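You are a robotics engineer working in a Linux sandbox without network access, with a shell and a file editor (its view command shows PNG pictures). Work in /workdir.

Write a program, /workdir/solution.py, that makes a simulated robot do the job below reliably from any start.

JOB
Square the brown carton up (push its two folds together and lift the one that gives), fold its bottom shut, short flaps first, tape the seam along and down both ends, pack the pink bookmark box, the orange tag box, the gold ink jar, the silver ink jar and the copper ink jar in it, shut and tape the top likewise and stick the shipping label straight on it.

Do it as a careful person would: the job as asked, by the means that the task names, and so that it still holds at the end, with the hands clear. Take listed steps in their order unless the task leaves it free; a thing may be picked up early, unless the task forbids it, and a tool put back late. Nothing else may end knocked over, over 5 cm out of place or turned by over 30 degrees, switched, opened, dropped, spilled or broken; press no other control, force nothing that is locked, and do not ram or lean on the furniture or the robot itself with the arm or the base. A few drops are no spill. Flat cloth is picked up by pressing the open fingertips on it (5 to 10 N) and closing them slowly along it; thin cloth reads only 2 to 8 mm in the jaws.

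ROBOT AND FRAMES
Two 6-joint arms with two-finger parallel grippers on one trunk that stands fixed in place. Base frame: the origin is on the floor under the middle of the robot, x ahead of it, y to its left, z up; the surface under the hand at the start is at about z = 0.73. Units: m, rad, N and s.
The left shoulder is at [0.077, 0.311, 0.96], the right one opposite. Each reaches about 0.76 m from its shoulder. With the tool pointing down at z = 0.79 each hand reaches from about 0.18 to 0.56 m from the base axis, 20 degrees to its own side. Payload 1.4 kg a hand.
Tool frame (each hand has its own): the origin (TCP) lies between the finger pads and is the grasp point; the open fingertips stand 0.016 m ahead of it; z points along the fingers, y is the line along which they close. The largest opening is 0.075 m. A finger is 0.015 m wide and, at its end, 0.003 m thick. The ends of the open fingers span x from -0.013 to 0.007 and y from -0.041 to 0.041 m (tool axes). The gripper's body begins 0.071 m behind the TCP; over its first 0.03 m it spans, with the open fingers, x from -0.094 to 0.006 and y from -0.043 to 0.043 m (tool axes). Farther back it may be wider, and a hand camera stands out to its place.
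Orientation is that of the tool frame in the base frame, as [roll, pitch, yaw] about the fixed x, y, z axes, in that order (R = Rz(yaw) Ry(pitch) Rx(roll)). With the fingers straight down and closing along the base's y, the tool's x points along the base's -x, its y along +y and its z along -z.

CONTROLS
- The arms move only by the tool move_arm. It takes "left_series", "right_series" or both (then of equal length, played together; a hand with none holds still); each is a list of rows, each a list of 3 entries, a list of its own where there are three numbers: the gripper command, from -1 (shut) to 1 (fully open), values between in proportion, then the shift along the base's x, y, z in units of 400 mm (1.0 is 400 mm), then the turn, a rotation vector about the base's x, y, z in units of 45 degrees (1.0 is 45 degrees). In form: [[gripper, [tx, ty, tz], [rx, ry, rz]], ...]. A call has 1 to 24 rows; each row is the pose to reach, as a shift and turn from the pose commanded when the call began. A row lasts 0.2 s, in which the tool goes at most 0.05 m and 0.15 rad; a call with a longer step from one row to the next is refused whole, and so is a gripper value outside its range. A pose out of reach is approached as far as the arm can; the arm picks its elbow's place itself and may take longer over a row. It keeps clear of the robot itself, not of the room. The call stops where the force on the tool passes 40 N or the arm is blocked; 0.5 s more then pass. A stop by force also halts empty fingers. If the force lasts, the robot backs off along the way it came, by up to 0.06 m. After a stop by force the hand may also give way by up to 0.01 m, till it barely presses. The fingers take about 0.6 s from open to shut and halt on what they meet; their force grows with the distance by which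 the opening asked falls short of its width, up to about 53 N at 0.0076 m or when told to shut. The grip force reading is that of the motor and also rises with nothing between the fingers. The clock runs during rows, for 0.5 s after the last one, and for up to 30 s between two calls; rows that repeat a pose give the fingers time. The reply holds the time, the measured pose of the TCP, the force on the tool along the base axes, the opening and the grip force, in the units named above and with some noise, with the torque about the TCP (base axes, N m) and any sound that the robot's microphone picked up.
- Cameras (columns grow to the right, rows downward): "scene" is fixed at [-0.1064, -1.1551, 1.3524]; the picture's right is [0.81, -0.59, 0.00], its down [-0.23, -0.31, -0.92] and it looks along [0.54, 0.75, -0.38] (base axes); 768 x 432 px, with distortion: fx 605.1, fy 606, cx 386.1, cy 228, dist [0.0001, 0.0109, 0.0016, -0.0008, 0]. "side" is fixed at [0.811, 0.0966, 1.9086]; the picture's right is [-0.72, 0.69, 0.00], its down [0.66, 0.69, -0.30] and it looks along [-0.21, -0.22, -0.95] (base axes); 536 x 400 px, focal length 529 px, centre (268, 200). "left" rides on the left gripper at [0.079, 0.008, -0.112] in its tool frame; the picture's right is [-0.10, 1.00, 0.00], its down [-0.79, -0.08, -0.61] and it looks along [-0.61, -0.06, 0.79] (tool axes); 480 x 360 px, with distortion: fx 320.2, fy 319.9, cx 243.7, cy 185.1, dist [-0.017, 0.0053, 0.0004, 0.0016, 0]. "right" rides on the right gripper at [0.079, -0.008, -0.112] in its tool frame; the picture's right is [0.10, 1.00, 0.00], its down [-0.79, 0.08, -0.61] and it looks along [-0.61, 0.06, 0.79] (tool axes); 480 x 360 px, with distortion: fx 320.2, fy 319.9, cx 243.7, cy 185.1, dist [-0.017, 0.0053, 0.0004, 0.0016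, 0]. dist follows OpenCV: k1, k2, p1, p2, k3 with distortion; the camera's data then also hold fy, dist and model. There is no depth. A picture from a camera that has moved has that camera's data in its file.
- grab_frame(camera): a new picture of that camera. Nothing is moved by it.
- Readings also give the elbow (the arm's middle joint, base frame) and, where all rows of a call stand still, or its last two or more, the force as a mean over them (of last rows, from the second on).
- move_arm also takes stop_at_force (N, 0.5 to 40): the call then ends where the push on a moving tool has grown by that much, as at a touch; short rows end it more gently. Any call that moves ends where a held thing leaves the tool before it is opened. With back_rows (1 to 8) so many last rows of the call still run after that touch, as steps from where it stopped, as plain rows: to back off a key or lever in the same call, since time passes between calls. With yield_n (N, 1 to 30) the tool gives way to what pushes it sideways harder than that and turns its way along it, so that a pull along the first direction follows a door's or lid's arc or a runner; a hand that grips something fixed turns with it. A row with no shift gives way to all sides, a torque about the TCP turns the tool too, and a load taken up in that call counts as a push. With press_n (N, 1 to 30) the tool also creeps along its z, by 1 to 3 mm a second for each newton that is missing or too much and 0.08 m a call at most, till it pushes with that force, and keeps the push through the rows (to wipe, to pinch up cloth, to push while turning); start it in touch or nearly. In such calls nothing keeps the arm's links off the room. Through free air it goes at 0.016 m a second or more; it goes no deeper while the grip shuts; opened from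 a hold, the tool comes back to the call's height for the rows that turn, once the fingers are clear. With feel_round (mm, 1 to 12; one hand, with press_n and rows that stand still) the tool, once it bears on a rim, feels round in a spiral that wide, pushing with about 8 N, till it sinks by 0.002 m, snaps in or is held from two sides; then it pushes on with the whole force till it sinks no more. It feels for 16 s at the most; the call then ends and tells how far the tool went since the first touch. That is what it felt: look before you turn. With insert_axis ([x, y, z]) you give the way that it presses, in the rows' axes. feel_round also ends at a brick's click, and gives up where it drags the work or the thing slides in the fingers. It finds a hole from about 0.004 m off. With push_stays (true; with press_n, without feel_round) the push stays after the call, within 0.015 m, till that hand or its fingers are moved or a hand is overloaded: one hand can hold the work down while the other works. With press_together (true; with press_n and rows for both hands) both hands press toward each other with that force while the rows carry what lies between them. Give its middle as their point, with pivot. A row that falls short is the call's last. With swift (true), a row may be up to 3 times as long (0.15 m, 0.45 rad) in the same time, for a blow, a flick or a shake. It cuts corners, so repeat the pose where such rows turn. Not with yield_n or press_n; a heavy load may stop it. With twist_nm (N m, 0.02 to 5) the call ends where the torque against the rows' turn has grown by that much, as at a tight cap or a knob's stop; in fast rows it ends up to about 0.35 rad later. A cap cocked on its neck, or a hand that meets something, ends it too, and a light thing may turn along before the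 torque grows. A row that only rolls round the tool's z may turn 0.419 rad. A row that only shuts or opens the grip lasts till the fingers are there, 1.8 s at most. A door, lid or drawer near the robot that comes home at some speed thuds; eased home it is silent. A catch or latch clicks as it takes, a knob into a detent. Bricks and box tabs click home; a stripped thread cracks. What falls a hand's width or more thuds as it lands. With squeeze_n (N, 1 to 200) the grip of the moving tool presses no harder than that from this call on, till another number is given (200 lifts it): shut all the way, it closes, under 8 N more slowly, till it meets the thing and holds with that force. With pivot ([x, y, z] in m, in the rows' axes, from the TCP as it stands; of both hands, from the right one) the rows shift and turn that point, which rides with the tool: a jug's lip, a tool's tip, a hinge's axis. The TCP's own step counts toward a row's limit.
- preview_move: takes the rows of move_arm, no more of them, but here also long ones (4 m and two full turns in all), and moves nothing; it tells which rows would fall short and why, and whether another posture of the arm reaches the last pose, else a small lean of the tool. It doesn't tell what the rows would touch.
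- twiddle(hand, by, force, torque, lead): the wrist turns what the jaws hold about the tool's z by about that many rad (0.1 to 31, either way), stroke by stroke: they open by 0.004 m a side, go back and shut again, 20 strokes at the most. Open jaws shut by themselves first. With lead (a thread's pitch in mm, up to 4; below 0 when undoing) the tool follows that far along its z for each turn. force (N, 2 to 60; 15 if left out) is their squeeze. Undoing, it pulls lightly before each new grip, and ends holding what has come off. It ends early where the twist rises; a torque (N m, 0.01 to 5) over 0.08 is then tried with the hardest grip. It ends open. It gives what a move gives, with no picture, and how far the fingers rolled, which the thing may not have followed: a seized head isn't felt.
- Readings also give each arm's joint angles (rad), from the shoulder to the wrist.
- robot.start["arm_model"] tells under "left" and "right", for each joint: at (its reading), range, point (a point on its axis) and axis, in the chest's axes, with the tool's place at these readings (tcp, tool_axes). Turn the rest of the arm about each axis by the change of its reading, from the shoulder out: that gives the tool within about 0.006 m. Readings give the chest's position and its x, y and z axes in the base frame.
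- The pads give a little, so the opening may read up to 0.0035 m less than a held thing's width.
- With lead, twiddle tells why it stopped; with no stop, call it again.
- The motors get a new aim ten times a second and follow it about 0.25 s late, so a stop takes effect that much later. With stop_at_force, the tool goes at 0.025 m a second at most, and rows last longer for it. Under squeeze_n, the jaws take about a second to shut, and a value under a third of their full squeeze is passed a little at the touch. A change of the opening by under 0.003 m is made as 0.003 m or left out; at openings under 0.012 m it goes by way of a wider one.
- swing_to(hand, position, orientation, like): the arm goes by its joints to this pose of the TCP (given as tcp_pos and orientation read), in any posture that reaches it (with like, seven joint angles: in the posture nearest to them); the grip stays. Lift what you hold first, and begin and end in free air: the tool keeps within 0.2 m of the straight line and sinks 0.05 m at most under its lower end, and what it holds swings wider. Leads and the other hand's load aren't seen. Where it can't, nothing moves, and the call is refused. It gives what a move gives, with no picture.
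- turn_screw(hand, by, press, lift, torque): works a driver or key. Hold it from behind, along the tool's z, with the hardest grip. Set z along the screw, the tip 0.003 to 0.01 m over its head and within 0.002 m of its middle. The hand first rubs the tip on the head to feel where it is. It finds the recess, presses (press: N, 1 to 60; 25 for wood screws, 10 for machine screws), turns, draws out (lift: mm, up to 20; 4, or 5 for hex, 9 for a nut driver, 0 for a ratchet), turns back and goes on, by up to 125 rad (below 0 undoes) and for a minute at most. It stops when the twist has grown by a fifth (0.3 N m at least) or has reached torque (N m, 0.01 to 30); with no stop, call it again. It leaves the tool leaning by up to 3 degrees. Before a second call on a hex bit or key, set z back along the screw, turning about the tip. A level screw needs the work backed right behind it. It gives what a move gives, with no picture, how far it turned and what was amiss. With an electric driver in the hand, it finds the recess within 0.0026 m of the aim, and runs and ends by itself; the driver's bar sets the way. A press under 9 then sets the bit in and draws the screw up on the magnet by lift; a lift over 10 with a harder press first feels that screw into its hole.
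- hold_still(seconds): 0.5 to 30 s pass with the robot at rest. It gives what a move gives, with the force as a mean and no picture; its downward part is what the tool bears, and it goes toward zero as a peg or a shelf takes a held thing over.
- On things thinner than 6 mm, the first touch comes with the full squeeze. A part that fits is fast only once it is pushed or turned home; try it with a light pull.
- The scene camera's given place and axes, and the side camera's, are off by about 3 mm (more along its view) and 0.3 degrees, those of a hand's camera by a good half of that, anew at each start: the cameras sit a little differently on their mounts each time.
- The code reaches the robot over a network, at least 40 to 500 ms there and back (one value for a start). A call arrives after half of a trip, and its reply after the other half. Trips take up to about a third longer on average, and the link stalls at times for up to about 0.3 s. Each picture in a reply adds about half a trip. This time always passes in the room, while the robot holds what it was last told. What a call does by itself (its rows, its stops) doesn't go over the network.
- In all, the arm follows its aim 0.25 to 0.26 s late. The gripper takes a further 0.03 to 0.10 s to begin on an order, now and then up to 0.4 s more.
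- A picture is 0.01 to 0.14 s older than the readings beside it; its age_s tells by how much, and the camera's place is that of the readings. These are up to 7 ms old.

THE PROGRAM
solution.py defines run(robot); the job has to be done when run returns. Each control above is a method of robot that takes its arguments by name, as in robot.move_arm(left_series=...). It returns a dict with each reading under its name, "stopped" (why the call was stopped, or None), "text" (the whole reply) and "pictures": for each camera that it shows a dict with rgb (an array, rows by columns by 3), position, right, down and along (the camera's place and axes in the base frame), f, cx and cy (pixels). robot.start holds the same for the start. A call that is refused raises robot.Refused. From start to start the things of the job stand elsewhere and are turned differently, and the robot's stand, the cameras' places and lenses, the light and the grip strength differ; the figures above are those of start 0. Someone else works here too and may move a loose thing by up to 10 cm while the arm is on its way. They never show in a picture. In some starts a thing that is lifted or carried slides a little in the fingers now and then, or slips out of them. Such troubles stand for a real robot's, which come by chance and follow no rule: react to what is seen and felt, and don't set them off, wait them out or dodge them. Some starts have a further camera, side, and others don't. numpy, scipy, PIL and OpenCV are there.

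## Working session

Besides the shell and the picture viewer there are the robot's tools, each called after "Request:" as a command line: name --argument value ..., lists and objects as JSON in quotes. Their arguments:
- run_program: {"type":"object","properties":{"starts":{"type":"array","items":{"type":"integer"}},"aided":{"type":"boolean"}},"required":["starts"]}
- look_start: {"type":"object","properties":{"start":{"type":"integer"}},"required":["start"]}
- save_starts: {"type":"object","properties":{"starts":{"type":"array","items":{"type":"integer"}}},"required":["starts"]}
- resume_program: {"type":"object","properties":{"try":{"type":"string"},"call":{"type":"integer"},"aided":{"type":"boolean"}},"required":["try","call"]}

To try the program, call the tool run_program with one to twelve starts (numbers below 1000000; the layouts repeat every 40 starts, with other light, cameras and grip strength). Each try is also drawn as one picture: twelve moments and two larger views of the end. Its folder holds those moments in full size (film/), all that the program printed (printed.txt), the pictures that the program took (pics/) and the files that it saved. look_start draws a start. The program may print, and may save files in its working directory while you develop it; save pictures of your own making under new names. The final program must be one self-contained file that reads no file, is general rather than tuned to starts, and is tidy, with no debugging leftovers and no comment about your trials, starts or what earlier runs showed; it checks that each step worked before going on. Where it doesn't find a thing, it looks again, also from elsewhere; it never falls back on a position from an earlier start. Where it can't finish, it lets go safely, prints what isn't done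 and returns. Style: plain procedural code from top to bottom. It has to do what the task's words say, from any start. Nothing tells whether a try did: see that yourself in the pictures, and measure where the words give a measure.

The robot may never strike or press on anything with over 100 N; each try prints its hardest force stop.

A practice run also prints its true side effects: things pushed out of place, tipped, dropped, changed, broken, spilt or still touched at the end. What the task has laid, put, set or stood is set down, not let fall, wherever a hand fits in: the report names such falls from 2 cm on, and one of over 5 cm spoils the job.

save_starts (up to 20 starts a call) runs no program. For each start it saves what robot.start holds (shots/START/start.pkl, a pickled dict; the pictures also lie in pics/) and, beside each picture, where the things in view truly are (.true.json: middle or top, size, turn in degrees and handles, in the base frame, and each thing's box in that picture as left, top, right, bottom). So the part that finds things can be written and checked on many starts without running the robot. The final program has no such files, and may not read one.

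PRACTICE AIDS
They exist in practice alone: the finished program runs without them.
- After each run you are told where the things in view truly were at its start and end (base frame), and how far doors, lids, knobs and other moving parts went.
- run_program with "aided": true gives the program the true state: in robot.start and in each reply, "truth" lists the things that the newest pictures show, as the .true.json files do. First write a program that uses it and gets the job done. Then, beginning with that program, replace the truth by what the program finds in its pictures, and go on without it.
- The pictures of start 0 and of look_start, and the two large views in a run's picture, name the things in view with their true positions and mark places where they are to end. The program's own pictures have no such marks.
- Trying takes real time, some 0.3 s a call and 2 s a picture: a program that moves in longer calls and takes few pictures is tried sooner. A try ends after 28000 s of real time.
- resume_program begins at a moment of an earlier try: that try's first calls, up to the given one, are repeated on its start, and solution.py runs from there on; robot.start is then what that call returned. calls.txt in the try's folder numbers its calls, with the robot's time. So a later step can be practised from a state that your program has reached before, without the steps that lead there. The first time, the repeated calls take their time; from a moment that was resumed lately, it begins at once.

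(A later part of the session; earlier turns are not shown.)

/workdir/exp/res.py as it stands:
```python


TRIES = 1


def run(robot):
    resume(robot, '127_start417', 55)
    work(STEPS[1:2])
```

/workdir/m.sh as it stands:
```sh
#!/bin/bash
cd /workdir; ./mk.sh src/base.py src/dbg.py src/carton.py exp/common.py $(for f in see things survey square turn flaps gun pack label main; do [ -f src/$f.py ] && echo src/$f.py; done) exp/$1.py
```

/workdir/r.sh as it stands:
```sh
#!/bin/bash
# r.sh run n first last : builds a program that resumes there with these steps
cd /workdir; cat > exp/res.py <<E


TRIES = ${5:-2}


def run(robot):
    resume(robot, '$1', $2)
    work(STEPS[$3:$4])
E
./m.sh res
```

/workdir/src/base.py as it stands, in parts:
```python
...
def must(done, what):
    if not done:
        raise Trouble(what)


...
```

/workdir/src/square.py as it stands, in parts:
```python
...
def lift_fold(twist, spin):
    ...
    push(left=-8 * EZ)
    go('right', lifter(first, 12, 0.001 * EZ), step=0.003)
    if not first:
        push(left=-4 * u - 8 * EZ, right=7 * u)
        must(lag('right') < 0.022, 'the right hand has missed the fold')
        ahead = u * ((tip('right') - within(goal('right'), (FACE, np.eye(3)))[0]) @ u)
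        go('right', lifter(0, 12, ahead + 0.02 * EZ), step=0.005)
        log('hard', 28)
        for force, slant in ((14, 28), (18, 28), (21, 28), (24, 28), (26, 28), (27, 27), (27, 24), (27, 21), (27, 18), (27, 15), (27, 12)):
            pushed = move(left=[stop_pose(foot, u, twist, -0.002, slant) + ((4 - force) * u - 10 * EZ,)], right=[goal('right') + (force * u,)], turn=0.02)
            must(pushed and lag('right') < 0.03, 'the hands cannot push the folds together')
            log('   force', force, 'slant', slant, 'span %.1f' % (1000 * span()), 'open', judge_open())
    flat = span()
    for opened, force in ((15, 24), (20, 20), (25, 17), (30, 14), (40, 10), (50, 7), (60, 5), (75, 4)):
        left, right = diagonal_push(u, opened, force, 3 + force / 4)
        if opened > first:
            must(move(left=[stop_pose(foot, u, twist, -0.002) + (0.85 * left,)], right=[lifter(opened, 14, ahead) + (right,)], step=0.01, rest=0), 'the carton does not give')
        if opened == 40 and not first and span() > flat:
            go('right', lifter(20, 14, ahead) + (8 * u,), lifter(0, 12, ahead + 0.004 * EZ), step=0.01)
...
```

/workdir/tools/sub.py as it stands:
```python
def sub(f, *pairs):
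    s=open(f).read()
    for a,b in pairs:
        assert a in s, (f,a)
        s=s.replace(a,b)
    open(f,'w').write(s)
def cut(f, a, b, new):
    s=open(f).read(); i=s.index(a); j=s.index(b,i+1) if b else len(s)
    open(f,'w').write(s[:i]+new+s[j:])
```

Request:
resume_program --try "127_start417" --call 55 --aided true

```text
start 417: the program ran to its end; ended at 242 s after 58 calls; force stops 0; side effects: none; picture: runs/128_start417/film.png
truly, at the start (base frame, m): pink bookmark box middle [0.278, 0.007, 0.746], turned -90.0 degrees; brown carton inside top [0.307, -0.238, 0.808], turned -99.0 degrees; orange tag box middle [0.363, 0.006, 0.75], turned -90.0 degrees; gold ink jar middle [0.441, 0.07, 0.754], turned -90.0 degrees; silver ink jar middle [0.441, 0.006, 0.754], turned -90.0 degrees; copper ink jar middle [0.441, -0.058, 0.754], turned -90.0 degrees; shipping label middle [0.586, -0.064, 0.805], turned -92.0 degrees; brown carton left bottom flap middle [0.272, -0.197, 0.738], turned to 0.0 degrees (shut 90.0, open 0.0); brown carton front bottom flap middle [0.263, -0.231, 0.732], turned to 0.0 degrees (shut 90.0, open 0.0); brown carton left wall middle [0.356, -0.211, 0.738], turned to 2.0 degrees (shut 90.0, open 0.0); brown carton back bottom flap middle [0.239, -0.379, 0.741], turned to 0.0 degrees (shut 90.0, open 0.0); brown carton back wall middle [0.326, -0.394, 0.741], turned to 178.0 degrees (shut 90.0, open 0.0); brown carton left top flap middle [0.44, -0.225, 0.738], turned to 0.0 degrees (shut 90.0, open 0.0); brown carton front top flap middle [0.438, -0.26, 0.732], turned to 0.0 degrees (shut 90.0, open 0.0); brown carton right bottom flap middle [0.237, -0.415, 0.734], turned to -0.0 degrees (shut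 90.0, open 0.0); brown carton right wall middle [0.321, -0.428, 0.734], turned to 2.0 degrees (shut 90.0, open 0.0)
truly, at the end (base frame, m): brown carton middle [0.427, -0.294, 0.732], turned -65.0 degrees; pink bookmark box middle [0.278, 0.007, 0.746], turned -90.0 degrees; brown carton inside top [0.387, -0.312, 0.808], turned -65.0 degrees; orange tag box middle [0.363, 0.006, 0.75], turned -90.0 degrees; gold ink jar middle [0.441, 0.07, 0.754], turned -90.0 degrees; silver ink jar middle [0.441, 0.006, 0.754], turned -90.0 degrees; copper ink jar middle [0.441, -0.058, 0.754], turned -90.0 degrees; shipping label middle [0.586, -0.064, 0.805], turned -92.0 degrees; brown carton right wall middle [0.477, -0.402, 0.808], turned to 84.1 degrees (shut 90.0, open 0.0); brown carton right top flap middle [0.554, -0.367, 0.808], turned to -0.0 degrees (shut 90.0, open 0.0); brown carton back wall middle [0.434, -0.308, 0.885], turned to 95.9 degrees (shut 90.0, open 0.0); brown carton right bottom flap middle [0.4, -0.438, 0.808], turned to -0.0 degrees (shut 90.0, open 0.0); brown carton back top flap middle [0.514, -0.27, 0.885], turned to 0.0 degrees (shut 90.0, open 0.0); brown carton back bottom flap middle [0.353, -0.345, 0.885], turned to 0.0 degrees (shut 90.0, open 0.0); red tape gun middle [0.423, -0.632, 0.759], turned 25.0 degrees; brown carton front top flap middle [0.508, -0.257, 0.732], turned to 0.8 degrees (shut 90.0, open 0.0)
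truly, parts that move: brown carton left bottom flap turns from 90 (shut) to 0 (open) degrees: 0 at the start, 0 to 0 on the way, 0 at the end; brown carton front bottom flap turns from 90 (shut) to 0 (open) degrees: 0 at the start, 0 to 0 on the way, 0 at the end; brown carton left wall turns from 90 (shut) to 0 (open) degrees: 2 at the start, 2 to 135 on the way, 84.1 at the end; brown carton back bottom flap turns from 90 (shut) to 0 (open) degrees: 0 at the start, 0 to 0 on the way, 0 at the end; brown carton back wall turns from 90 (shut) to 0 (open) degrees: 178 at the start, 45 to 178 on the way, 95.9 at the end; brown carton left top flap turns from 90 (shut) to 0 (open) degrees: 0 at the start, 0 to 0 on the way, 0 at the end; brown carton front top flap turns from 90 (shut) to 0 (open) degrees: 0 at the start, 0 to 0.8 on the way, 0.8 at the end; brown carton right bottom flap turns from 90 (shut) to 0 (open) degrees: -0 at the start, -0 to -0 on the way, -0 at the end
The carton is packed, taped and labelled.
```

```bash
cd /workdir && grep -A48 "^hard" runs/128_start417/log.txt | cut -c1-120; grep -n "^square " -B2 runs/127_start423/log.txt | head -4; ./r.sh 127_start423 94 1 2 1
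```

```text
hard 28
  #74 l [ 361. -127.  729.] e [-2.  2.  0.] F [-2. 13. 13.] w0.0/43 
  #74 r [ 300. -489.  747.] e [-3.  3. -4.] F [ -3. -14.  -1.] w0.0/43 
   force 14 slant 28 span 367.1 open [2.0]
  #75 l [ 361. -128.  730.] e [-2.  0.  1.] F [-0. 16. 12.] w0.0/43 
  #75 r [ 301. -488.  749.] e [-2.  4. -2.] F [ -2. -18.  -1.] w0.0/44 
   force 18 slant 28 span 364.9 open [2.0]
  #76 l [ 360. -129.  730.] e [-3. -0.  1.] F [-3. 20. 12.] w0.0/44 
  #76 r [ 302. -487.  749.] e [-1.  5. -2.] F [ -2. -21.  -1.] w0.0/44 
   force 21 slant 28 span 363.1 open [2.0]
  #77 l [ 360. -130.  730.] e [-3. -1.  1.] F [ 1. 21. 12.] w0.0/43 
  #77 r [ 302. -486.  749.] e [-1.  6. -2.] F [ -3. -22.  -0.] w0.0/44 
   force 24 slant 28 span 361.5 open [2.0]
  #78 l [ 360. -130.  731.] e [-3. -2.  2.] F [-3. 25. 12.] w0.0/43 
  #78 r [ 302. -485.  750.] e [-1.  7. -1.] F [ -4. -24.  -0.] w0.0/43 
   force 26 slant 28 span 360.2 open [2.0]
  #79 l [ 359. -131.  731.] e [-4. -2.  2.] F [-1. 26. 12.] w0.0/44 
  #79 r [ 302. -485.  750.] e [-1.  7. -1.] F [ -5. -25.   0.] w0.0/44 
   force 27 slant 27 span 359.1 open [2.0]
  #80 l [ 359. -132.  731.] e [-4. -3.  2.] F [-2. 27. 11.] w0.0/43 
  #80 r [ 303. -485.  750.] e [ 0.  7. -1.] F [ -4. -26.  -0.] w0.0/44 
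   force 27 slant 24 span 358.5 open [2.0]
  #81 l [ 359. -132.  731.] e [-4. -3.  2.] F [-1. 26. 10.] w0.0/43 
  #81 r [ 304. -485.  750.] e [ 1.  7. -1.] F [ -4. -25.  -0.] w0.0/44 
   force 27 slant 21 span 358.5 open [2.0]
  #82 l [ 359. -132.  731.] e [-4. -3.  2.] F [-2. 27. 11.] w0.0/44 
  #82 r [ 304. -485.  750.] e [ 1.  7. -1.] F [ -4. -26.  -0.] w0.0/44 
   force 27 slant 18 span 358.1 open [2.0]
  #83 l [ 359. -132.  731.] e [-4. -4.  2.] F [-1. 27. 10.] w0.0/43 
  #83 r [ 304. -485.  750.] e [ 1.  7. -1.] F [ -3. -26.  -0.] w0.0/43 
   force 27 slant 15 span 357.9 open [2.0]
  #84 l [ 359. -133.  730.] e [-4. -4.  2.] F [-1. 27. 11.] w0.0/43 
  #84 r [ 304. -485.  751.] e [ 1.  8. -0.] F [ -3. -26.   0.] w0.0/43 
   force 27 slant 12 span 356.8 open [10.1]
  #85 l [ 361. -130.  732.] e [-2. -1.  3.] F [ 8. 14.  8.] w0.0/43 
  #85 r [ 306. -481.  768.] e [ 2.  9. -0.] F [ -2. -23.   4.] w0.0/44 
  #86 l [ 361. -129.  732.] e [-2. -0.  3.] F [ 4. 13.  6.] w0.0/44 
  #86 r [ 307. -479.  779.] e [ 3.  8. -1.] F [ -4. -19.   3.] w0.0/44 
  #87 l [ 361. -128.  731.] e [-2.  0.  3.] F [ 3. 11.  5.] w0.0/44 
  #87 r [ 308. -474.  792.] e [ 3.  7. -0.] F [ -1. -16.   5.] w0.0/43 
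  #88 l [ 361. -128.  731.] e [-2.  1.  2.] F [1. 8. 5.] w0.0/44 
  #88 r [ 309. -468.  804.] e [4. 7. 0.] F [ -1. -13.   4.] w0.0/44 
  #89 l [ 362. -127.  731.] e [-1.  2.  2.] F [1. 7. 4.] w0.0/43 
  #89 r [ 312. -454.  826.] e [3. 7. 0.] F [-0. -8.  3.] w0.0/44 
  #90 l [ 362. -126.  731.] e [-1.  2.  2.] F [1. 4. 3.] w0.0/44 
  #90 r [ 314. -438.  842.] e [ 3.  4. -2.] F [-0. -6.  2.] w0.0/44 
  #91 l [ 362. -126.  731.] e [-1.  3.  2.] F [1. 4. 3.] w0.0/44 
  #91 r [ 317. -417.  857.] e [ 3.  4. -2.] F [-0. -4.  1.] w0.0/44 
  #92 l [ 362. -125.  731.] e [-1.  3.  2.] F [2. 1. 3.] w0.0/44 
184-  #94 l [383. 355. 988.] e [-2. -2. -2.] F [1. 0. 2.] w0.0/38 
185-squaring here 3.6 there 3.4 [ 0.36   -0.2937 80.    ]
186:square 10 (10, 30)
--
```

Request:
resume_program --try "127_start423" --call 94 --aided true

```text
start 423: the program ran to its end; ended at 297 s after 57 calls; force stops 0; side effects: none; picture: runs/129_start423/film.png
truly, at the start (base frame, m): brown carton middle [0.373, -0.184, 0.732], turned -91.0 degrees; pink bookmark box middle [0.278, 0.048, 0.746], turned -91.0 degrees; brown carton inside top [0.328, -0.183, 0.808], turned -91.0 degrees; orange tag box middle [0.363, 0.047, 0.75], turned -91.0 degrees; gold ink jar middle [0.442, 0.109, 0.754], turned -91.0 degrees; silver ink jar middle [0.441, 0.045, 0.754], turned -91.0 degrees; copper ink jar middle [0.439, -0.019, 0.754], turned -91.0 degrees; shipping label middle [0.557, -0.015, 0.805], turned -83.0 degrees; brown carton back bottom flap middle [0.281, -0.332, 0.741], turned to 0.0 degrees (shut 90.0, open 0.0); brown carton front bottom flap middle [0.284, -0.182, 0.732], turned to 0.0 degrees (shut 90.0, open 0.0); brown carton back wall middle [0.37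, -0.333, 0.741], turned to 178.0 degrees (shut 90.0, open 0.0); brown carton left bottom flap middle [0.288, -0.147, 0.738], turned to 0.0 degrees (shut 90.0, open 0.0); brown carton left wall middle [0.373, -0.148, 0.738], turned to 2.0 degrees (shut 90.0, open 0.0); brown carton right bottom flap middle [0.284, -0.367, 0.734], turned to -0.0 degrees (shut 90.0, open 0.0); brown carton right wall middle [0.369, -0.369, 0.734], turned to 2.0 degrees (shut 90.0, open 0.0); order tray middle [0.358, 0.047, 0.735], turned -91.0 degrees
truly, at the end (base frame, m): brown carton middle [0.427, -0.254, 0.732], turned -66.0 degrees; pink bookmark box middle [0.278, 0.048, 0.746], turned -91.0 degrees; brown carton inside top [0.387, -0.272, 0.808], turned -66.0 degrees; orange tag box middle [0.363, 0.047, 0.75], turned -91.0 degrees; gold ink jar middle [0.442, 0.109, 0.754], turned -91.0 degrees; silver ink jar middle [0.441, 0.045, 0.754], turned -91.0 degrees; copper ink jar middle [0.439, -0.019, 0.754], turned -91.0 degrees; shipping label middle [0.557, -0.015, 0.805], turned -83.0 degrees; brown carton right wall middle [0.477, -0.366, 0.808], turned to 82.1 degrees (shut 90.0, open 0.0); brown carton right top flap middle [0.554, -0.331, 0.808], turned to 0.2 degrees (shut 90.0, open 0.0); brown carton back wall middle [0.436, -0.273, 0.884], turned to 97.9 degrees (shut 90.0, open 0.0); brown carton right bottom flap middle [0.399, -0.4, 0.808], turned to -0.0 degrees (shut 90.0, open 0.0); brown carton back top flap middle [0.517, -0.237, 0.884], turned to 0.0 degrees (shut 90.0, open 0.0); brown carton back bottom flap middle [0.354, -0.309, 0.884], turned to 0.0 degrees (shut 90.0, open 0.0); brown carton front top flap middle [0.509, -0.218, 0.732], turned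 to 0.7 degrees (shut 90.0, open 0.0); brown carton front bottom flap middle [0.346, -0.29, 0.732], turned to 0.2 degrees (shut 90.0, open 0.0)
truly, parts that move: brown carton back bottom flap turns from 90 (shut) to 0 (open) degrees: 0 at the start, 0 to 0 on the way, 0 at the end; brown carton front bottom flap turns from 90 (shut) to 0 (open) degrees: 0 at the start, 0 to 0.2 on the way, 0.2 at the end; brown carton back wall turns from 90 (shut) to 0 (open) degrees: 178 at the start, 45 to 178 on the way, 97.9 at the end; brown carton left bottom flap turns from 90 (shut) to 0 (open) degrees: 0 at the start, 0 to 0 on the way, 0 at the end; brown carton left wall turns from 90 (shut) to 0 (open) degrees: 2 at the start, 2 to 135 on the way, 82.1 at the end; brown carton right bottom flap turns from 90 (shut) to 0 (open) degrees: -0 at the start, -0 to -0 on the way, -0 at the end; brown carton right wall turns from 90 (shut) to 0 (open) degrees: 2 at the start, 2 to 135 on the way, 82.1 at the end; brown carton back top flap turns from 90 (shut) to 0 (open) degrees: 0 at the start, 0 to 0 on the way, 0 at the end
The carton is packed, taped and labelled.
```

```bash
cd /workdir && grep -A40 "^hard" runs/129_start423/log.txt | grep force; grep -n "^square \|^hard\|TROUBLE" runs/12[47]_start*/log.txt | grep -B2 "does not give" | grep "square " | head -20
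```

```text
   force 14 slant 28 span 363.5 open [2.0]
   force 18 slant 28 span 360.9 open [2.0]
   force 21 slant 28 span 359.2 open [2.0]
   force 24 slant 28 span 357.4 open [2.0]
   force 26 slant 28 span 355.9 open [2.0]
   force 27 slant 27 span 355.3 open [2.0]
   force 27 slant 24 span 355.0 open [2.0]
   force 27 slant 21 span 355.0 open [2.0]
   force 27 slant 18 span 354.8 open [2.0]
   force 27 slant 15 span 354.3 open [2.0]
   force 27 slant 12 span 352.9 open [11.5]
runs/124_start400/log.txt:147:square 10 (0, 15) cost 1.1
runs/124_start410/log.txt:144:square 0 (0, 0) cost 0.4
runs/124_start411/log.txt:144:square 0 (20, 30) cost 4.1
runs/127_start415/log.txt:149:square 10 (0, 15)
runs/127_start416/log.txt:143:square 0 (0, 0)
runs/127_start417/log.txt:102:square 0 (20, 30)
runs/127_start417/log.txt:212:square 10 (20, 30)
runs/127_start417/log.txt:279:square 10 (10, 30)
runs/127_start417/log.txt:389:square 10 (10, 30)
runs/127_start417/log.txt:500:square 10 (10, 30)
runs/127_start417/log.txt:608:square 10 (10, 30)
runs/127_start421/log.txt:144:square 10 (0, 0)
runs/127_start422/log.txt:146:square 0 (0, 0)
runs/127_start423/log.txt:186:square 10 (10, 30)
runs/127_start423/log.txt:295:square 10 (10, 30)
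runs/127_start423/log.txt:403:square 10 (10, 30)
runs/127_start423/log.txt:509:square 10 (10, 30)
runs/127_start423/log.txt:617:square 10 (10, 30)
runs/127_start423/log.txt:724:square 10 (10, 30)
runs/127_start430/log.txt:144:square 0 (0, 15)
```

```bash
cd /workdir && python3 - <<'E'
exec(open('tools/sub.py').read())
sub('src/square.py',
("((14, 28), (18, 28), (21, 28), (24, 28), (26, 28), (27, 27), (27, 24), (27, 21), (27, 18), (27, 15), (27, 12))","((14, 28), (18, 28), (21, 27), (24, 25), (26, 23), (27, 20), (27, 16), (27, 12), (27, 9), (27, 6))"),
("turn=0.02)\n            must(pushed","turn=0.015)\n            must(pushed"))
E
cat src/things.py; cat src/survey.py
```

```text
# ---------------------------------------------------------------- how the things look

TITLES = {'flat': 'flat carton', 'tray': 'tray', 'gun': 'tape gun', 'label': 'shipping label', 'pink': 'pink bookmark box', 'orange': 'orange tag box',
          'gold': 'gold ink jar', 'silver': 'silver ink jar', 'copper': 'copper ink jar'}
# For each thing the step and the turns with which it is sought, and the share of its outline that must be found.
SEARCH = {'flat': (0.012, np.arange(0, 180, 8), 0.55), 'tray': (0.012, np.arange(0, 180, 8), 0.3), 'gun': (0.01, np.arange(0, 360, 8), 0.4),
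          'label': (0.01, np.arange(-60, 61, 10), 0.45), 'pink': (0.008, np.arange(0, 180, 8), 0.45), 'orange': (0.008, np.arange(0, 180, 10), 0.45)}


def part(at, middle, half, colour, form=CUBE):
    return box(at[0] + at[1] @ middle, at[1], half), colour, form


def placed(x, z):
    return vec(x[0], x[1], z), rot(EZ, x[2])


def flat_carton(x):
    u = heading(x[2])
    return carton(vec(x[0], x[1], TABLE + 0.0061), np.stack([u, EZ, cross(u, EZ)], 1), 2, np.zeros(8))


def carton_parts(c):
    return [(plate, 'tan', CUBE) for plate in plates(c)]


def flat_parts(x, colour='card'):
    """The upper face of the flat carton."""
    every, thin = plates(flat_carton(x)), 0.0015
    return [(box(every[k][0] + thin * EZ - trim * every[k][1][:, 1], every[k][1], every[k][2] - vec(0, trim, thin)), colour, CUBE)
            for k, trim in ((1, 0), (2, 0), (5, 0.0004), (6, 0.0009), (9, 0.0004), (10, 0.0009))]


def thing_parts(name, x):
    """The parts by which a loose thing is known, at a place and turn x."""
    at = placed(x, TABLE)
    if name == 'flat':
        return flat_parts(x)
    if name == 'gun':
        return [part(at, vec(-0.0023, 0.006, 0.03), (0.0536, 0.0536, 0.024), 'tape', DRUM), part(at, vec(-0.0023, 0.006, 0.054), (0.0355, 0.0355, 0.001), 'red', DRUM),
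                part(at, vec(-0.1257, -0.0225, 0.0295), (0.0635, 0.01, 0.015), 'red')]
    if name == 'label':
        return [part(at, vec(0, 0, 0.0745), (0.051, 0.0387, 0.0002), 'white'), part(at, vec(0.036, 0, 0.037), (0.0535, 0.0586, 0.0366), 'grey')]
    if name == 'tray':
        return [part(at, vec(0, 0, 0.005), (0.125, 0.1, 0.005), 'green')]
    return [part(at, vec(0, 0, 0.003 + SIZES[name][2] / 2), SIZES[name] / 2, name)]


def known(*but):
    """The boxes of the things that may hide others."""
    return [b for name, boxes in S['things'].items() if name not in but + ('tray', 'beyond') for b in boxes]


def slops(views):
    return [(0.0015, 0.005) if view['name'] in HANDS else (0.002, 0.003) for view in views]


def doubt(information, yaw, lever):
    """How far a fitted thing may be off, from what is known of its place and, at this index, its turn."""
    spread = np.sqrt(np.diag(np.linalg.inv(information)))
    return max(spread[0], spread[1], lever * np.radians(spread[yaw]))


def worth(view, points):
    """How well a view shows these points: its pixels to a metre there, less where it is aslant or they are hidden."""
    sight = points.mean(0) - view['pose'][0]
    return in_sight(view, points, []).mean() * view['K'][0, 0] * sight[2] ** 2 / np.linalg.norm(sight) ** 3


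def close_up(view, points):
    return view['name'] in HANDS and worth(view, points) > 250 and view['pose'][1][2, 2] < -0.15


def find_jar(name, views, middle, extent):
    """The likeliest lid within an extent of a middle, and how sure that is.
    In a glare all metals look alike, so the metal counts for less where no other jar is in question or more views are of no help."""
    others, best = known(name), (vec(*middle[:2], 0), 0)
    lenient = all(jar in S['things'] for jar in JARS if jar != name) or extent[0] < 0.05 or len(views) > 9
    for view in views:
        for at, share, metal in lids(view):
            if np.all(np.abs(at[:2] - middle[:2]) < extent) and gaps(at - 0.03 * EZ, others) > 0.012 and in_sight(view, at[None], others)[0]:
                sureness = share / 0.66 * (1 if metal == name else 0.82 if lenient else 0.6)
                best = max(best, (vec(*ranged(view, at)[:2], 0), sureness if close_up(view, at[None]) else sureness / 1.6), key=lambda fit: fit[1])
    log('  jar', name, best[0], 'sure %.2f' % best[1], error(name, best[0]))
    return best


def fit_thing(name, x, views):
    """Fits a thing near x in the two views that show that place best. Gives its place and turn, and how sure that is: from 1 on it can be grasped by it."""
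    if name in JARS:
        return find_jar(name, views, x, (0.02, 0.02))
    points = corners([p[0] for p in thing_parts(name, x)])
    points = (points + points.mean(0)) / 2
    views = sorted(views, key=lambda view: worth(view, points))[::-1][:2]
    views = [view for view in views if worth(view, points) >= 0.5 * worth(views[0], points)]
    step, _, need = SEARCH[name]
    x, found, _, information = refine(lambda x: thing_parts(name, x), x, vec(0.02, 0.02, 10), views, known(name), slops(views), (1.2 * step, 0.006, 0.004, 0.003))
    off = doubt(information, 2, 0.18 if name == 'gun' else 0.1)
    log('  fit', name, x, 'found %.2f doubt %.1f' % (found, 1000 * off), [(v['name'], int(worth(v, points))) for v in views], error(name, x))
    return x, found / need if off < 0.004 and close_up(views[0], points) else min(found / need, 0.99) * min(1, 0.004 / off)


def locate(name, views, middle, extent):
    if name in JARS:
        return find_jar(name, views, middle, extent)
    step, yaws, _ = SEARCH[name]
    peaks = search(lambda x: thing_parts(name, x)[:None if name == 'gun' else 1], views, [] if name == 'tray' else known(name), middle, extent, step, yaws, 3)
    fits = [fit_thing(name, x, views) for x in peaks]
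    return max(zip(fits, (1.25, 1.05, 1)), key=lambda f: f[0][1] * f[1])[0]


def note(name, x, rise=0.0):
    """Keeps a thing's place and turn, and the room that it takes."""
    S['at'][name] = x
    if name == 'gun':
        p, G = lying_gun(x)
        S['things'][name] = [box(p, G, [0.05, 0.05, 0.027]), box(p + G @ vec(0.085, -0.04, 0), G, [0.032, 0.024, 0.027]),
                             box(p + G @ vec(-0.125, -0.025, 0), G, [0.065, 0.011, 0.015])]
    elif name == 'label':
        S['things'][name] = [part(placed(x, TABLE), middle, half, None)[0] for middle, half in
                             ((vec(0.033, 0, 0.0375), (0.059, 0.06, 0.0375)), (vec(-0.04, 0, 0.0745), (0.015, 0.042, 0.004)))]
    elif name == 'tray':
        S['things'][name] = [thing_parts(name, x)[0][0]]
    else:
        foot = TABLE + rise + (0.004 if gaps(vec(x[0], x[1], TABLE), S['things']['tray']) <= 0 else 0)
        S['things'][name] = [box(*placed(x, foot + SIZES[name][2] / 2), SIZES[name] / 2)]


def look_down(target, lean=0.0, hand=None):
    """A view from above a place, by the camera of the nearer hand."""
    hand = hand or ('left' if target[1] > -0.08 else 'right')
    if np.linalg.norm((tip(OTHER[hand]) - target)[:2]) < 0.25:
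        park(OTHER[hand])
    S['grip'][hand] = -1
    aim_camera(hand, vec(target[0], target[1], TABLE + 0.02), lean * EY - EZ, 0.34)
    return picture(hand)


def seek(name, views):
    """Finds a loose thing on the table, first near where it last was. Till the views show it well, more are taken:
    from above its likeliest place, and all over the table."""
    S['things'].pop(name, None)
    last = S['at'].get(name)
    spots = sorted([vec(x, y, 0) for x in (0.38, 0.58) for y in (-0.55, -0.2, 0.15)], key=lambda p: 0 if last is None else np.linalg.norm((p - last)[:2]))
    for k in range(0 if last is None else -3, 11):
        x, sureness = locate(name, views, last, (0.13, 0.13)) if k < 0 else locate(name, views, vec(0.5, -0.18), (0.32, 0.62))
        if sureness >= 1:
            return note(name, x)
        x = last if k == -3 else x
        target = spots[k // 2] if k > 0 and k % 2 else corners([p[0] for p in thing_parts(name, x)]).mean(0)
        views.append(look_down(target, 0.25 * (0, 1, -1)[(k if k < 0 else k // 2) % 3]))
    raise Trouble('the %s is not to be found' % TITLES[name])


def recheck(name, hand):
    """Looks at a thing again from the hand that hovers over it. Gives the rigid motion by which it is off, or None if that is more than a little."""
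    old, views, at, opening = S['at'][name], [picture(hand)], goal(hand), S['grip'][hand]
    x, sureness = fit_thing(name, old, views)
    if sureness < 1.2:
        x, sureness = max((x, sureness), locate(name, views, old, (0.12, 0.12)), key=lambda f: f[1])
    if sureness >= 1:
        note(name, x)
    else:
        seek(name, views + [picture(camera) for camera in S['fixed']])
        park(OTHER[hand])
    x = S['at'][name]
    turn = rot(EZ, 0 if name in JARS else wrap(x[2] - old[2], 180 if name in SIZES else 360))
    if np.linalg.norm((x - old)[:2]) > 0.015 or turn[0, 0] < 0.99:
        return None
    if sureness < 1:
        S['grip'][hand] = opening
        travel(hand, at)
        settle(hand)
    return vec(x[0], x[1], 0) - turn @ vec(old[0], old[1], 0), turn


def level(c):
    """The carton resting on the table, with the axis that is most nearly upright quite so."""
    up = c['axes'][:, np.abs(c['axes'][2]).argmax()]
    return on_table(moved(c, from_rotvec(cross(up, EZ) * np.sign(up[2]))))


def altered(c, x):
    """The carton shifted, turned, sheared and with its flaps bent by the numbers x."""
    return dict(moved(c, from_rotvec(np.radians(x[3:6])), by=x[:3]), opened=c['opened'] + x[6], flaps=c['flaps'] + x[7:])


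def flap_angle(c, k, views):
    """The angle at which the views show the edges of flap k best."""
    angles, others = np.arange(-20 if c['flaps'][k] < 25 else 28, 125, 4), known('carton')
    scores = -np.minimum(((angles - c['flaps'][k]) / 30) ** 2, 3)
    for i, angle in enumerate(angles):
        for view in views:
            line = contour(view, carton_parts(bent(c, [k], angle)), others, 0.007)
            if len(line['points']) > 3:
                miss, sure, pixel = edges(view, line, 0.003)
                scores[i] += (np.minimum(sure, 0.5) * np.exp(-0.5 * (miss / (pixel + 0.001)) ** 2) - 0.2).sum()
    return angles[scores.argmax()]


def fit_carton(c, views, wide=False):
    """The carton as the views show it near where it is thought to be, and the share of its outline that they show there."""
    feet = [k for k in range(8) if hinge(c, k)[3][2] < -0.5 and c['flaps'][k] < 25]
    c = level(bent(c, feet, 0))
    if wide:
        x = search(lambda x: carton_parts(moved(c, rot(EZ, x[2]))), views, [], c['middle'], (0.13, 0.13), 0.012, np.arange(-42, 43, 7))[0]
        c = moved(c, rot(EZ, x[2]), by=vec(*(x[:2] - c['middle'][:2]), 0))
    spread = np.r_[0.015, 0.015, 0.001, 0.3, 0.3, 5, 0.3 if c['flaps'].max() > 80 else 4, np.where(c['flaps'] > 80, 0.01, np.where(np.isin(range(8), feet), 1, 3))]
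    slop = [(0.0015, 0.005) if view['name'] in HANDS else (0.0008, 0.0008) for view in views]
    x, found, _, information = refine(lambda x: carton_parts(altered(c, x)), np.zeros(15), spread, views, known('carton'), slop, (0.018, 0.012, 0.007, 0.004, 0.003), blur=1)
    return level(altered(c, x)), found * min(1, 0.005 / doubt(information, 5, 0.09))


def carton_in_sight(hand):
    """The share of the carton's corners that a free hand's camera has before it."""
    place, axes = within(pose(hand), camera_mount(hand))
    x, y, z = ((corners(plates(S['carton'])) - place) @ axes).T
    return 0 if S['push'][hand].any() or len(S['held'][hand]) else np.mean((z > 0.06) & (np.abs(x) < 0.7 * z) & (y > -0.52 * z) & (y < 0.3 * z))


def guesses(c, effort):
    """What may have become of the carton, if it is not as it was thought to be."""
    sheared = [reopened(c, angle) for angle in range(15, 125, 18)] if c['axes'][2, 1] > 0.9 and c['flaps'].max() < 25 else []
    return [c] + S['maybe'] + sheared + [moved(c, rot(EZ, turn)) for turn in (-85, 85) if effort]


def see_carton(loose=(), free=None, more=()):
    """Looks where the carton is, and at what angles its loose flaps stand. Gives how far it is from where it was thought to be.
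    Where the views leave a doubt it looks again with every camera, and then from elsewhere with a free hand."""
    before, hand = S['carton'], max(HANDS, key=carton_in_sight)
    names = ['scene'] + [hand] * int(carton_in_sight(hand) > 0.25)
    views = [picture(name) for name in names] + list(more)
    for effort in range(4 if free else 2):
        c, found = fit_flat(views) if before['opened'] < 5 else fit_carton(before, views)
        if found < 0.72:
            fits = [(c, found + 0.03)] + [fit_carton(guess, views, True) for guess in guesses(before, effort) if guess['opened'] >= 5]
            if before['opened'] >= 5 and before['axes'][2, 1] > 0.9 and before['flaps'].max() < 25:
                fits.append(fit_flat(views))
            c, found = max(fits, key=lambda fit: fit[1] + 0.1 * (fit[0]['opened'] < 5))
        for k in loose:
            c = bent(c, [k], flap_angle(c, k, views))
        if len(loose):
            c, found = fit_carton(c, views)
        c = judge(c, found, effort, views)
        if found > 0.62 - 0.04 * effort:
            note_carton(c)
            S['maybe'] = []
            if effort > 1:
                park(free)
            return np.linalg.norm(folds(c) - folds(before), axis=1).max()
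        if effort == 0:
            views += [picture(name) for name in S['fixed'] if name not in names]
        elif free and effort < 3:
            S['grip'][free] = -1
            aim_camera(free, c['middle'], unit(c['middle'] - shoulder(free)) * (2 - effort) - EZ, 0.42)
            views.append(picture(free))
    raise Trouble('the carton is not as it should be')


def face_carton(hand, rise):
    S['grip'][hand] = -1
    aim_camera(hand, S['carton']['middle'] + rise * EZ, heading(-75) - 0.75 * EZ if hand == 'left' else heading(50) - 2 * EZ, 0.44 if hand == 'left' else 0.36)


def view_carton(loose=(), hand='left'):
    """Looks at the carton with the scene camera and that of a hand; at loose flaps, from above as well."""
    above = []
    if len(loose):
        face_carton('right', 0.06)
        above = [picture('right')]
        park('right')
    face_carton(hand, 0.05 * len(above))
    see_carton(loose, 'right', above)
    park(hand)


# ---------------------------------------------------------------- calibration

FAULT_SPREAD = vec(0.02, 0.035, 0.035, 0.07, 0.07, 0.1, 0.018, 0.014, 0.004, 0.012, 0.012)


def vantage_points(hand, parts, count):
    """Joint angles, as different as can be, from which a hand's camera sees the flat carton."""
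    at, axes = camera_mount(hand)
    sight, outline = unit(axes @ vec(0, -0.17, 1)), np.vstack(vertices(parts))
    R = np.concatenate([tool_axes()] * 3)
    p = outline.mean(0) - np.repeat([0.3, 0.36, 0.43], len(tool_axes()))[:, None] * (R @ sight) - R @ at
    local = ((outline - p[:, None]) @ R - at) @ axes
    shown = ((np.abs(local[..., 0]) < 0.72 * local[..., 2]) & (np.abs(local[..., 1] + 0.12 * local[..., 2]) < 0.42 * local[..., 2])).mean(1)
    good = (pose_costs(hand, p, R, obstacles(), S['want'][OTHER[hand]], 0) < 1.0) & (p[:, 2] > TABLE + 0.15) & ((R @ sight)[:, 2] < -0.55) & (shown > 0.75)
    q = joints(hand, p[good], R[good])
    if len(q) < count:
        raise Trouble('the %s camera cannot be brought over the carton' % hand)
    chosen = [q[((R @ sight)[good, 2] - shown[good]).argmin()]]
    while len(chosen) < count:
        chosen.append(q[np.min([np.linalg.norm((q - c) * vec(2, 1.5, 1.5, 1.2, 1.2, 0.6), axis=1) for c in chosen], 0).argmax()])
    for i in range(1, count):
        chosen[i:] = sorted(chosen[i:], key=lambda c: np.abs(c - chosen[i - 1]).max())
    return chosen


def sight_carton(view, x, wide):
    """Corrects a view's pose by the flat carton; the pose may be off by wide degrees. Gives the share of the outline found, the pose and what is known of it."""
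    p, R = view['pose']
    grid = np.linspace(-wide, wide, 15)
    spins = np.array([from_rotvec(R @ np.radians([a, b, c])) for a in grid for b in grid for c in grid[1::2]])
    scores = cover(view, flat_parts(x, 'warm'), lambda points: p + (points - p) @ spins, 0.012)
    view = dict(view, pose=(p, spins[np.argmax(scores)] @ R))
    balance(view, flat_parts(x))
    if view['name'] not in S['cast']:
        return 0, view['pose'], None
    parts, slop = flat_parts(x), (0.02, 0.06) if view['name'] in HANDS else (0.008, 0.005)
    _, found, change, information = refine(lambda _: parts, vec(), vec(), [view], [], [slop], (0.02, 0.012, 0.007, 0.004, 0.003, 0.002), 0.005)
    return found, nudged(view['pose'], change), information[:6, :6]


def fit_fault(hand, views):
    """The arm's faults that explain best where its camera was found to be."""
    def misses(fault):
        poses = [within(true_pose(hand, view['q'], fault), view['mount']) for view in views]
        return np.concatenate([view['weight'] @ np.r_[p - view['pose'][0], rotvec(R @ view['pose'][1].T)] for view, (p, R) in zip(views, poses)] + [fault / FAULT_SPREAD])

    S['fault'][hand] = least_squares(misses, S['fault'][hand], x_scale=FAULT_SPREAD, loss='soft_l1', f_scale=2).x


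def calibrate(hand, x):
    """Looks at the flat carton from several postures and learns how the arm's readings differ from where its hand is.
    Gives the carton's place and turn, with its two ends told apart."""
    views, S['grip'][hand], S['fault'][hand] = [], -1, np.zeros(11)
    for q in vantage_points(hand, flat_parts(x), 8):
        travel(hand, true_pose(hand, q), roughly=True)
        view = picture(hand)
        ways = [x] if views else [x, x + vec(0, 0, 180)]
        (found, view['pose'], information), way = max(((sight_carton(view, way, 11 if len(views) < 3 else 5), way) for way in ways), key=lambda r: r[0][0])
        log('sight', hand, round(found, 2), way)
        if found > 0.6:
            x = way
            view['weight'] = np.linalg.inv(np.linalg.cholesky(4 * np.linalg.inv(information) + np.diag(np.repeat([0.001, 0.003], 3) ** 2)))
            views.append(view)
            fit_fault(hand, views)
    log('   fault', np.round(S['fault'][hand] * np.r_[[57.3] * 6, [1000] * 3, 57.3, 57.3], 1))
    if len(views) < 5:
        raise Trouble('the %s camera does not see the flat carton well' % hand)
    return x


def find_flat(views):
    """The flat carton's place and turn, and the share of its outline that the views show."""
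    step, yaws, _ = SEARCH['flat']
    x = search(lambda x: flat_parts(x, 'warm'), views, [], vec(0.48, -0.2), (0.25, 0.35), step, yaws)[0]
    for view in views:
        balance(view, flat_parts(x))
    return max((refine(flat_parts, x + vec(0, 0, a), vec(0.02, 0.02, 5), views, [], slops(views), (0.015, 0.008, 0.004, 0.003))[:2] for a in (0, 180)), key=lambda fit: fit[1])


def fit_flat(views):
    """The carton as it would lie flat about where it was, and the share of its outline that the views show there."""
    c = S['carton']
    x, best = vec(*c['middle'][:2], bearing(c['axes'][:, 0])), (c, 0)
    for start in [x] + search(lambda x: flat_parts(x, 'warm'), views, [], x, (0.15, 0.15), 0.012, x[2] + np.arange(-48, 49, 8)):
        x, found = refine(flat_parts, start, vec(0.02, 0.02, 5), views, known('carton'), slops(views), (0.015, 0.008, 0.004, 0.003))[:2]
        log('  flat', x, round(found, 2), error('flat', x))
        best = max(best, (flat_carton(x), found), key=lambda fit: fit[1])
        if found > 0.72:
            break
    return best


def table_edge(views):
    """Where the table's front edge runs: the line across the base's x, before the tray, at which the views' brightness steps most."""
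    xs, ys = corners(S['things']['tray'])[:, 0].min() + np.arange(-0.09, -0.012, 0.002), np.arange(-0.65, 0.35, 0.02)
    points, scores = np.stack(np.broadcast_arrays(xs[:, None], ys, TABLE), -1), 0
    for view in views:
        before, behind = [sample(view['look'], pixels(view, points + side * EX)[0]) for side in (-0.004, 0.004)]
        shown = in_sight(view, points.reshape(-1, 3), known()).reshape(points.shape[:2])
        step = cv2.blur((behind - before) / (behind + before + 1)[..., :1] * shown[..., None], (7, 1))
        scores += np.minimum(np.linalg.norm(step, axis=-1), 0.2).sum(1)
    log('edge', xs[scores.argmax()], xs[-1], (scores / scores.max() * 9).astype(int)[::3])
    return xs[scores.argmax()]


def fence():
    """Keeps the arms off the back of the table and off what lies left of the tray, where other people's things stand."""
    side = corners(S['things']['tray'])[:, 1].max()
    S['things']['beyond'] = [box([S['edge'] + 0.72, 0, TABLE], np.eye(3), [0.25, 1, 0.3]), box([0.7, side + 0.34, TABLE], np.eye(3), [0.5, 0.3, 0.11])]


def survey():
    """Calibrates the arms and cameras on the flat carton and finds the things of the job."""
    S['things'], S['nudge'], S['cast'] = {'beyond': [box([0.7, 0, TABLE], np.eye(3), [0.5, 1, 0.11])]}, {}, {}
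    for hand in HANDS:
        park(hand)
    fixed = [picture(name) for name in S['fixed']]
    x, found = find_flat(fixed)
    if found < SEARCH['flat'][2]:
        x, found = find_flat([look_down(vec(0.45, -0.2, 0))])
    log('flat', x, found, error('flat', x))
    if found < SEARCH['flat'][2]:
        raise Trouble('the flat carton is not to be found')
    S['things']['beyond'].append(box([x[0] + 0.55, 0, 0.9], np.eye(3), [0.25, 1, 0.2]))
    views = []
    for hand, spots in (('right', [(0.05, -0.33)]), ('left', [(-0.04, 0.34), (0.14, 0.3)])):
        x = calibrate(hand, x)
        views += [look_down(vec(x[0] + ahead, x[1] + aside, 0), hand=hand) for ahead, aside in spots]
    for view in fixed:
        _, (p, R), _ = sight_carton(view, x, 1)
        S['nudge'][view['name']] = np.r_[p - view['pose'][0], rotvec(R @ view['pose'][1].T)]
    views += [picture(name) for name in S['fixed']]
    note_carton(flat_carton(x))
    c, found = fit_flat(views[3:])
    must(found > 0.66 and np.linalg.norm((c['middle'] - x)[:2]) < 0.008, 'the flat carton was moved')
    note_carton(c)
    for name in ('gun', 'label', 'tray') + tuple(SIZES)[:3] + ('copper', 'silver'):
        seek(name, views)
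    S['edge'], S['home'] = table_edge(views), S['at']['gun']
    fence()
```

```bash
cd /workdir && grep -v "^  #\|^travel\|^anchor" runs/127_start426/log.txt | cut -c1-170 | head -70
```

```text
STEP finding the things None 0.0
flat [  0.4924  -0.0856 185.0593] 0.9300225733634312 ERR 1 0 0
sight right 0.94 [  0.4924  -0.0856 185.0593]
sight right 0.92 [  0.4924  -0.0856 185.0593]
sight right 0.88 [  0.4924  -0.0856 185.0593]
sight right 0.91 [  0.4924  -0.0856 185.0593]
sight right 0.86 [  0.4924  -0.0856 185.0593]
sight right 0.92 [  0.4924  -0.0856 185.0593]
sight right 0.92 [  0.4924  -0.0856 185.0593]
sight right 0.95 [  0.4924  -0.0856 185.0593]
   fault [-0.3 -0.3  0.9  1.4 -1.4 -3.7  8.4 10.2 -1.9 -0.5 -0.5]
aim right 0.3 [ 0.14 -0.03 -0.99] 0.34
sight left 0.94 [  0.4924  -0.0856 185.0593]
sight left 0.95 [  0.4924  -0.0856 185.0593]
sight left 0.95 [  0.4924  -0.0856 185.0593]
sight left 0.94 [  0.4924  -0.0856 185.0593]
sight left 0.94 [  0.4924  -0.0856 185.0593]
sight left 0.95 [  0.4924  -0.0856 185.0593]
sight left 0.95 [  0.4924  -0.0856 185.0593]
sight left 0.95 [  0.4924  -0.0856 185.0593]
   fault [-0.2  0.1  0.4  0.1  2.3  0.7  1.4 -8.6 -0.8  0.4 -0.3]
aim left 0.1 [ 0.    0.09 -1.  ] 0.34
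aim left 0.4 [ 0.22 -0.01 -0.98] 0.34
  flat [   0.4918   -0.0852 -175.041 ] 0.94 ERR 0 1 -0
  fit gun [ 0.5101 -0.4647  0.1701] found 0.93 doubt 2.1 [('right', 943)] ERR -1 -2 -1
  fit gun [ 0.5143 -0.4577 80.1359] found 0.90 doubt 8.8 [('right', 733)] ERR 3 5 79
  fit gun [ 0.5139 -0.4613 46.8124] found 0.84 doubt 8.8 [('right', 754)] ERR 3 1 46
  fit label [ 0.6368  0.1259 20.3178] found 0.87 doubt 1.9 [('left', 476), ('side', 451)] ERR -0 -0 0
  fit label [ 0.6365  0.1411 -8.3925] found 0.15 doubt 2.6 [('side', 450), ('left', 411)] ERR -1 15 -28
  fit label [  0.6358   0.1277 -48.2634] found 0.21 doubt 2.0 [('side', 452), ('left', 305)] ERR -1 2 -68
  fit tray [  0.4198   0.202  178.0381] found 0.69 doubt 2.0 [('left', 677), ('side', 418)] 
  fit tray [ 0.4198  0.2019 -1.9669] found 0.69 doubt 2.0 [('left', 677), ('side', 418)] 
  fit tray [ 0.4437  0.1763 88.2314] found 0.72 doubt 1.7 [('left', 673), ('left', 489)] 
  fit pink [ 0.3506  0.2063 96.7157] found 0.39 doubt 2.4 [('left', 421), ('side', 409)] ERR 11 0 9
  fit pink [ 0.3478  0.232  96.9039] found 0.29 doubt 4.2 [('left', 412), ('side', 404)] ERR 8 26 9
  fit pink [ 0.3399  0.2044 87.8888] found 0.72 doubt 2.2 [('side', 404), ('left', 395)] ERR -0 -2 -0
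aim left 0.1 [ 0.09  0.01 -1.  ] 0.34
  fit pink [  0.3561   0.2069 100.4094] found 0.31 doubt 2.6 [('left', 914)] ERR 16 1 12
  fit pink [ 0.3283  0.2043 88.4027] found 0.56 doubt 2.0 [('left', 696), ('side', 404)] ERR -12 -2 0
  fit pink [ 0.3099  0.1505 15.4596] found 0.17 doubt 3.5 [('left', 449), ('side', 401)] ERR -30 -56 -73
  fit orange [  0.4618   0.1317 166.22  ] found 0.31 doubt 1.9 [('left', 700), ('left', 577)] ERR 37 -71 78
  fit orange [  0.4762   0.1655 102.5082] found 0.27 doubt 1.9 [('left', 908), ('left', 852)] ERR 51 -37 15
  fit orange [ 0.4676  0.1194 33.261 ] found 0.14 doubt 4.6 [('left', 700), ('left', 636)] ERR 43 -84 -55
aim left 0.1 [ 0.01 -0.13 -0.99] 0.34
  fit orange [  0.4647   0.1277 169.7901] found 0.27 doubt 2.0 [('left', 913), ('left', 700)] ERR 40 -75 82
  fit orange [  0.4799   0.1637 113.7218] found 0.26 doubt 2.0 [('left', 940), ('left', 908)] ERR 55 -39 26
  fit orange [ 0.4622  0.1277 -6.8789] found 0.25 doubt 2.0 [('left', 913), ('left', 700)] ERR 37 -75 85
aim right 0.1 [ 0.03 -0.08 -1.  ] 0.34
  fit orange [  0.4647   0.1277 169.7901] found 0.27 doubt 2.0 [('left', 913), ('left', 700)] ERR 40 -75 82
  fit orange [  0.4799   0.1637 113.7218] found 0.26 doubt 2.0 [('left', 940), ('left', 908)] ERR 55 -39 26
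  fit orange [ 0.4622  0.1277 -6.8789] found 0.25 doubt 2.0 [('left', 913), ('left', 700)] ERR 37 -75 85
aim left 0.2 [ 0.13  0.24 -0.96] 0.34
  fit orange [  0.4656   0.1309 173.3497] found 0.23 doubt 2.1 [('left', 913), ('left', 869)] ERR 41 -72 85
  fit orange [  0.4799   0.1637 113.7218] found 0.26 doubt 2.0 [('left', 940), ('left', 908)] ERR 55 -39 26
  fit orange [ 0.4623  0.1292 -6.5109] found 0.24 doubt 1.9 [('left', 913), ('left', 869)] ERR 37 -74 85
aim right 0.2 [ 0.08  0.24 -0.97] 0.34
  fit orange [  0.4656   0.1309 173.3497] found 0.23 doubt 2.1 [('left', 913), ('left', 869)] ERR 41 -72 85
  fit orange [  0.4799   0.1637 113.7218] found 0.26 doubt 2.0 [('left', 940), ('left', 908)] ERR 55 -39 26
  fit orange [ 0.4623  0.1292 -6.5109] found 0.24 doubt 1.9 [('left', 913), ('left', 869)] ERR 37 -74 85
aim left 0.1 [ 0.01 -0.13 -0.99] 0.34
  fit orange [  0.4656   0.1309 173.3497] found 0.23 doubt 2.1 [('left', 913), ('left', 869)] ERR 41 -72 85
  fit orange [  0.4803   0.165  113.4116] found 0.28 doubt 1.7 [('left', 955), ('left', 940)] ERR 55 -38 25
  fit orange [ 0.4623  0.1292 -6.5109] found 0.24 doubt 1.9 [('left', 913), ('left', 869)] ERR 37 -74 85
aim left 0.0 [-0.03 -0.25 -0.97] 0.34
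  fit orange [  0.4656   0.1309 173.3497] found 0.23 doubt 2.1 [('left', 913), ('left', 869)] ERR 41 -72 85
  fit orange [  0.4803   0.165  113.4116] found 0.28 doubt 1.7 [('left', 955), ('left', 940)] ERR 55 -38 25
  fit orange [ 0.4623  0.1292 -6.5109] found 0.24 doubt 1.9 [('left', 913), ('left', 869)] ERR 37 -74 85
aim left 0.1 [ 0.01 -0.13 -0.99] 0.34
  fit orange [  0.4656   0.1309 173.3497] found 0.23 doubt 2.1 [('left', 913), ('left', 869)] ERR 41 -72 85
  fit orange [  0.4803   0.165  113.4116] found 0.28 doubt 1.7 [('left', 955), ('left', 940)] ERR 55 -38 25
```

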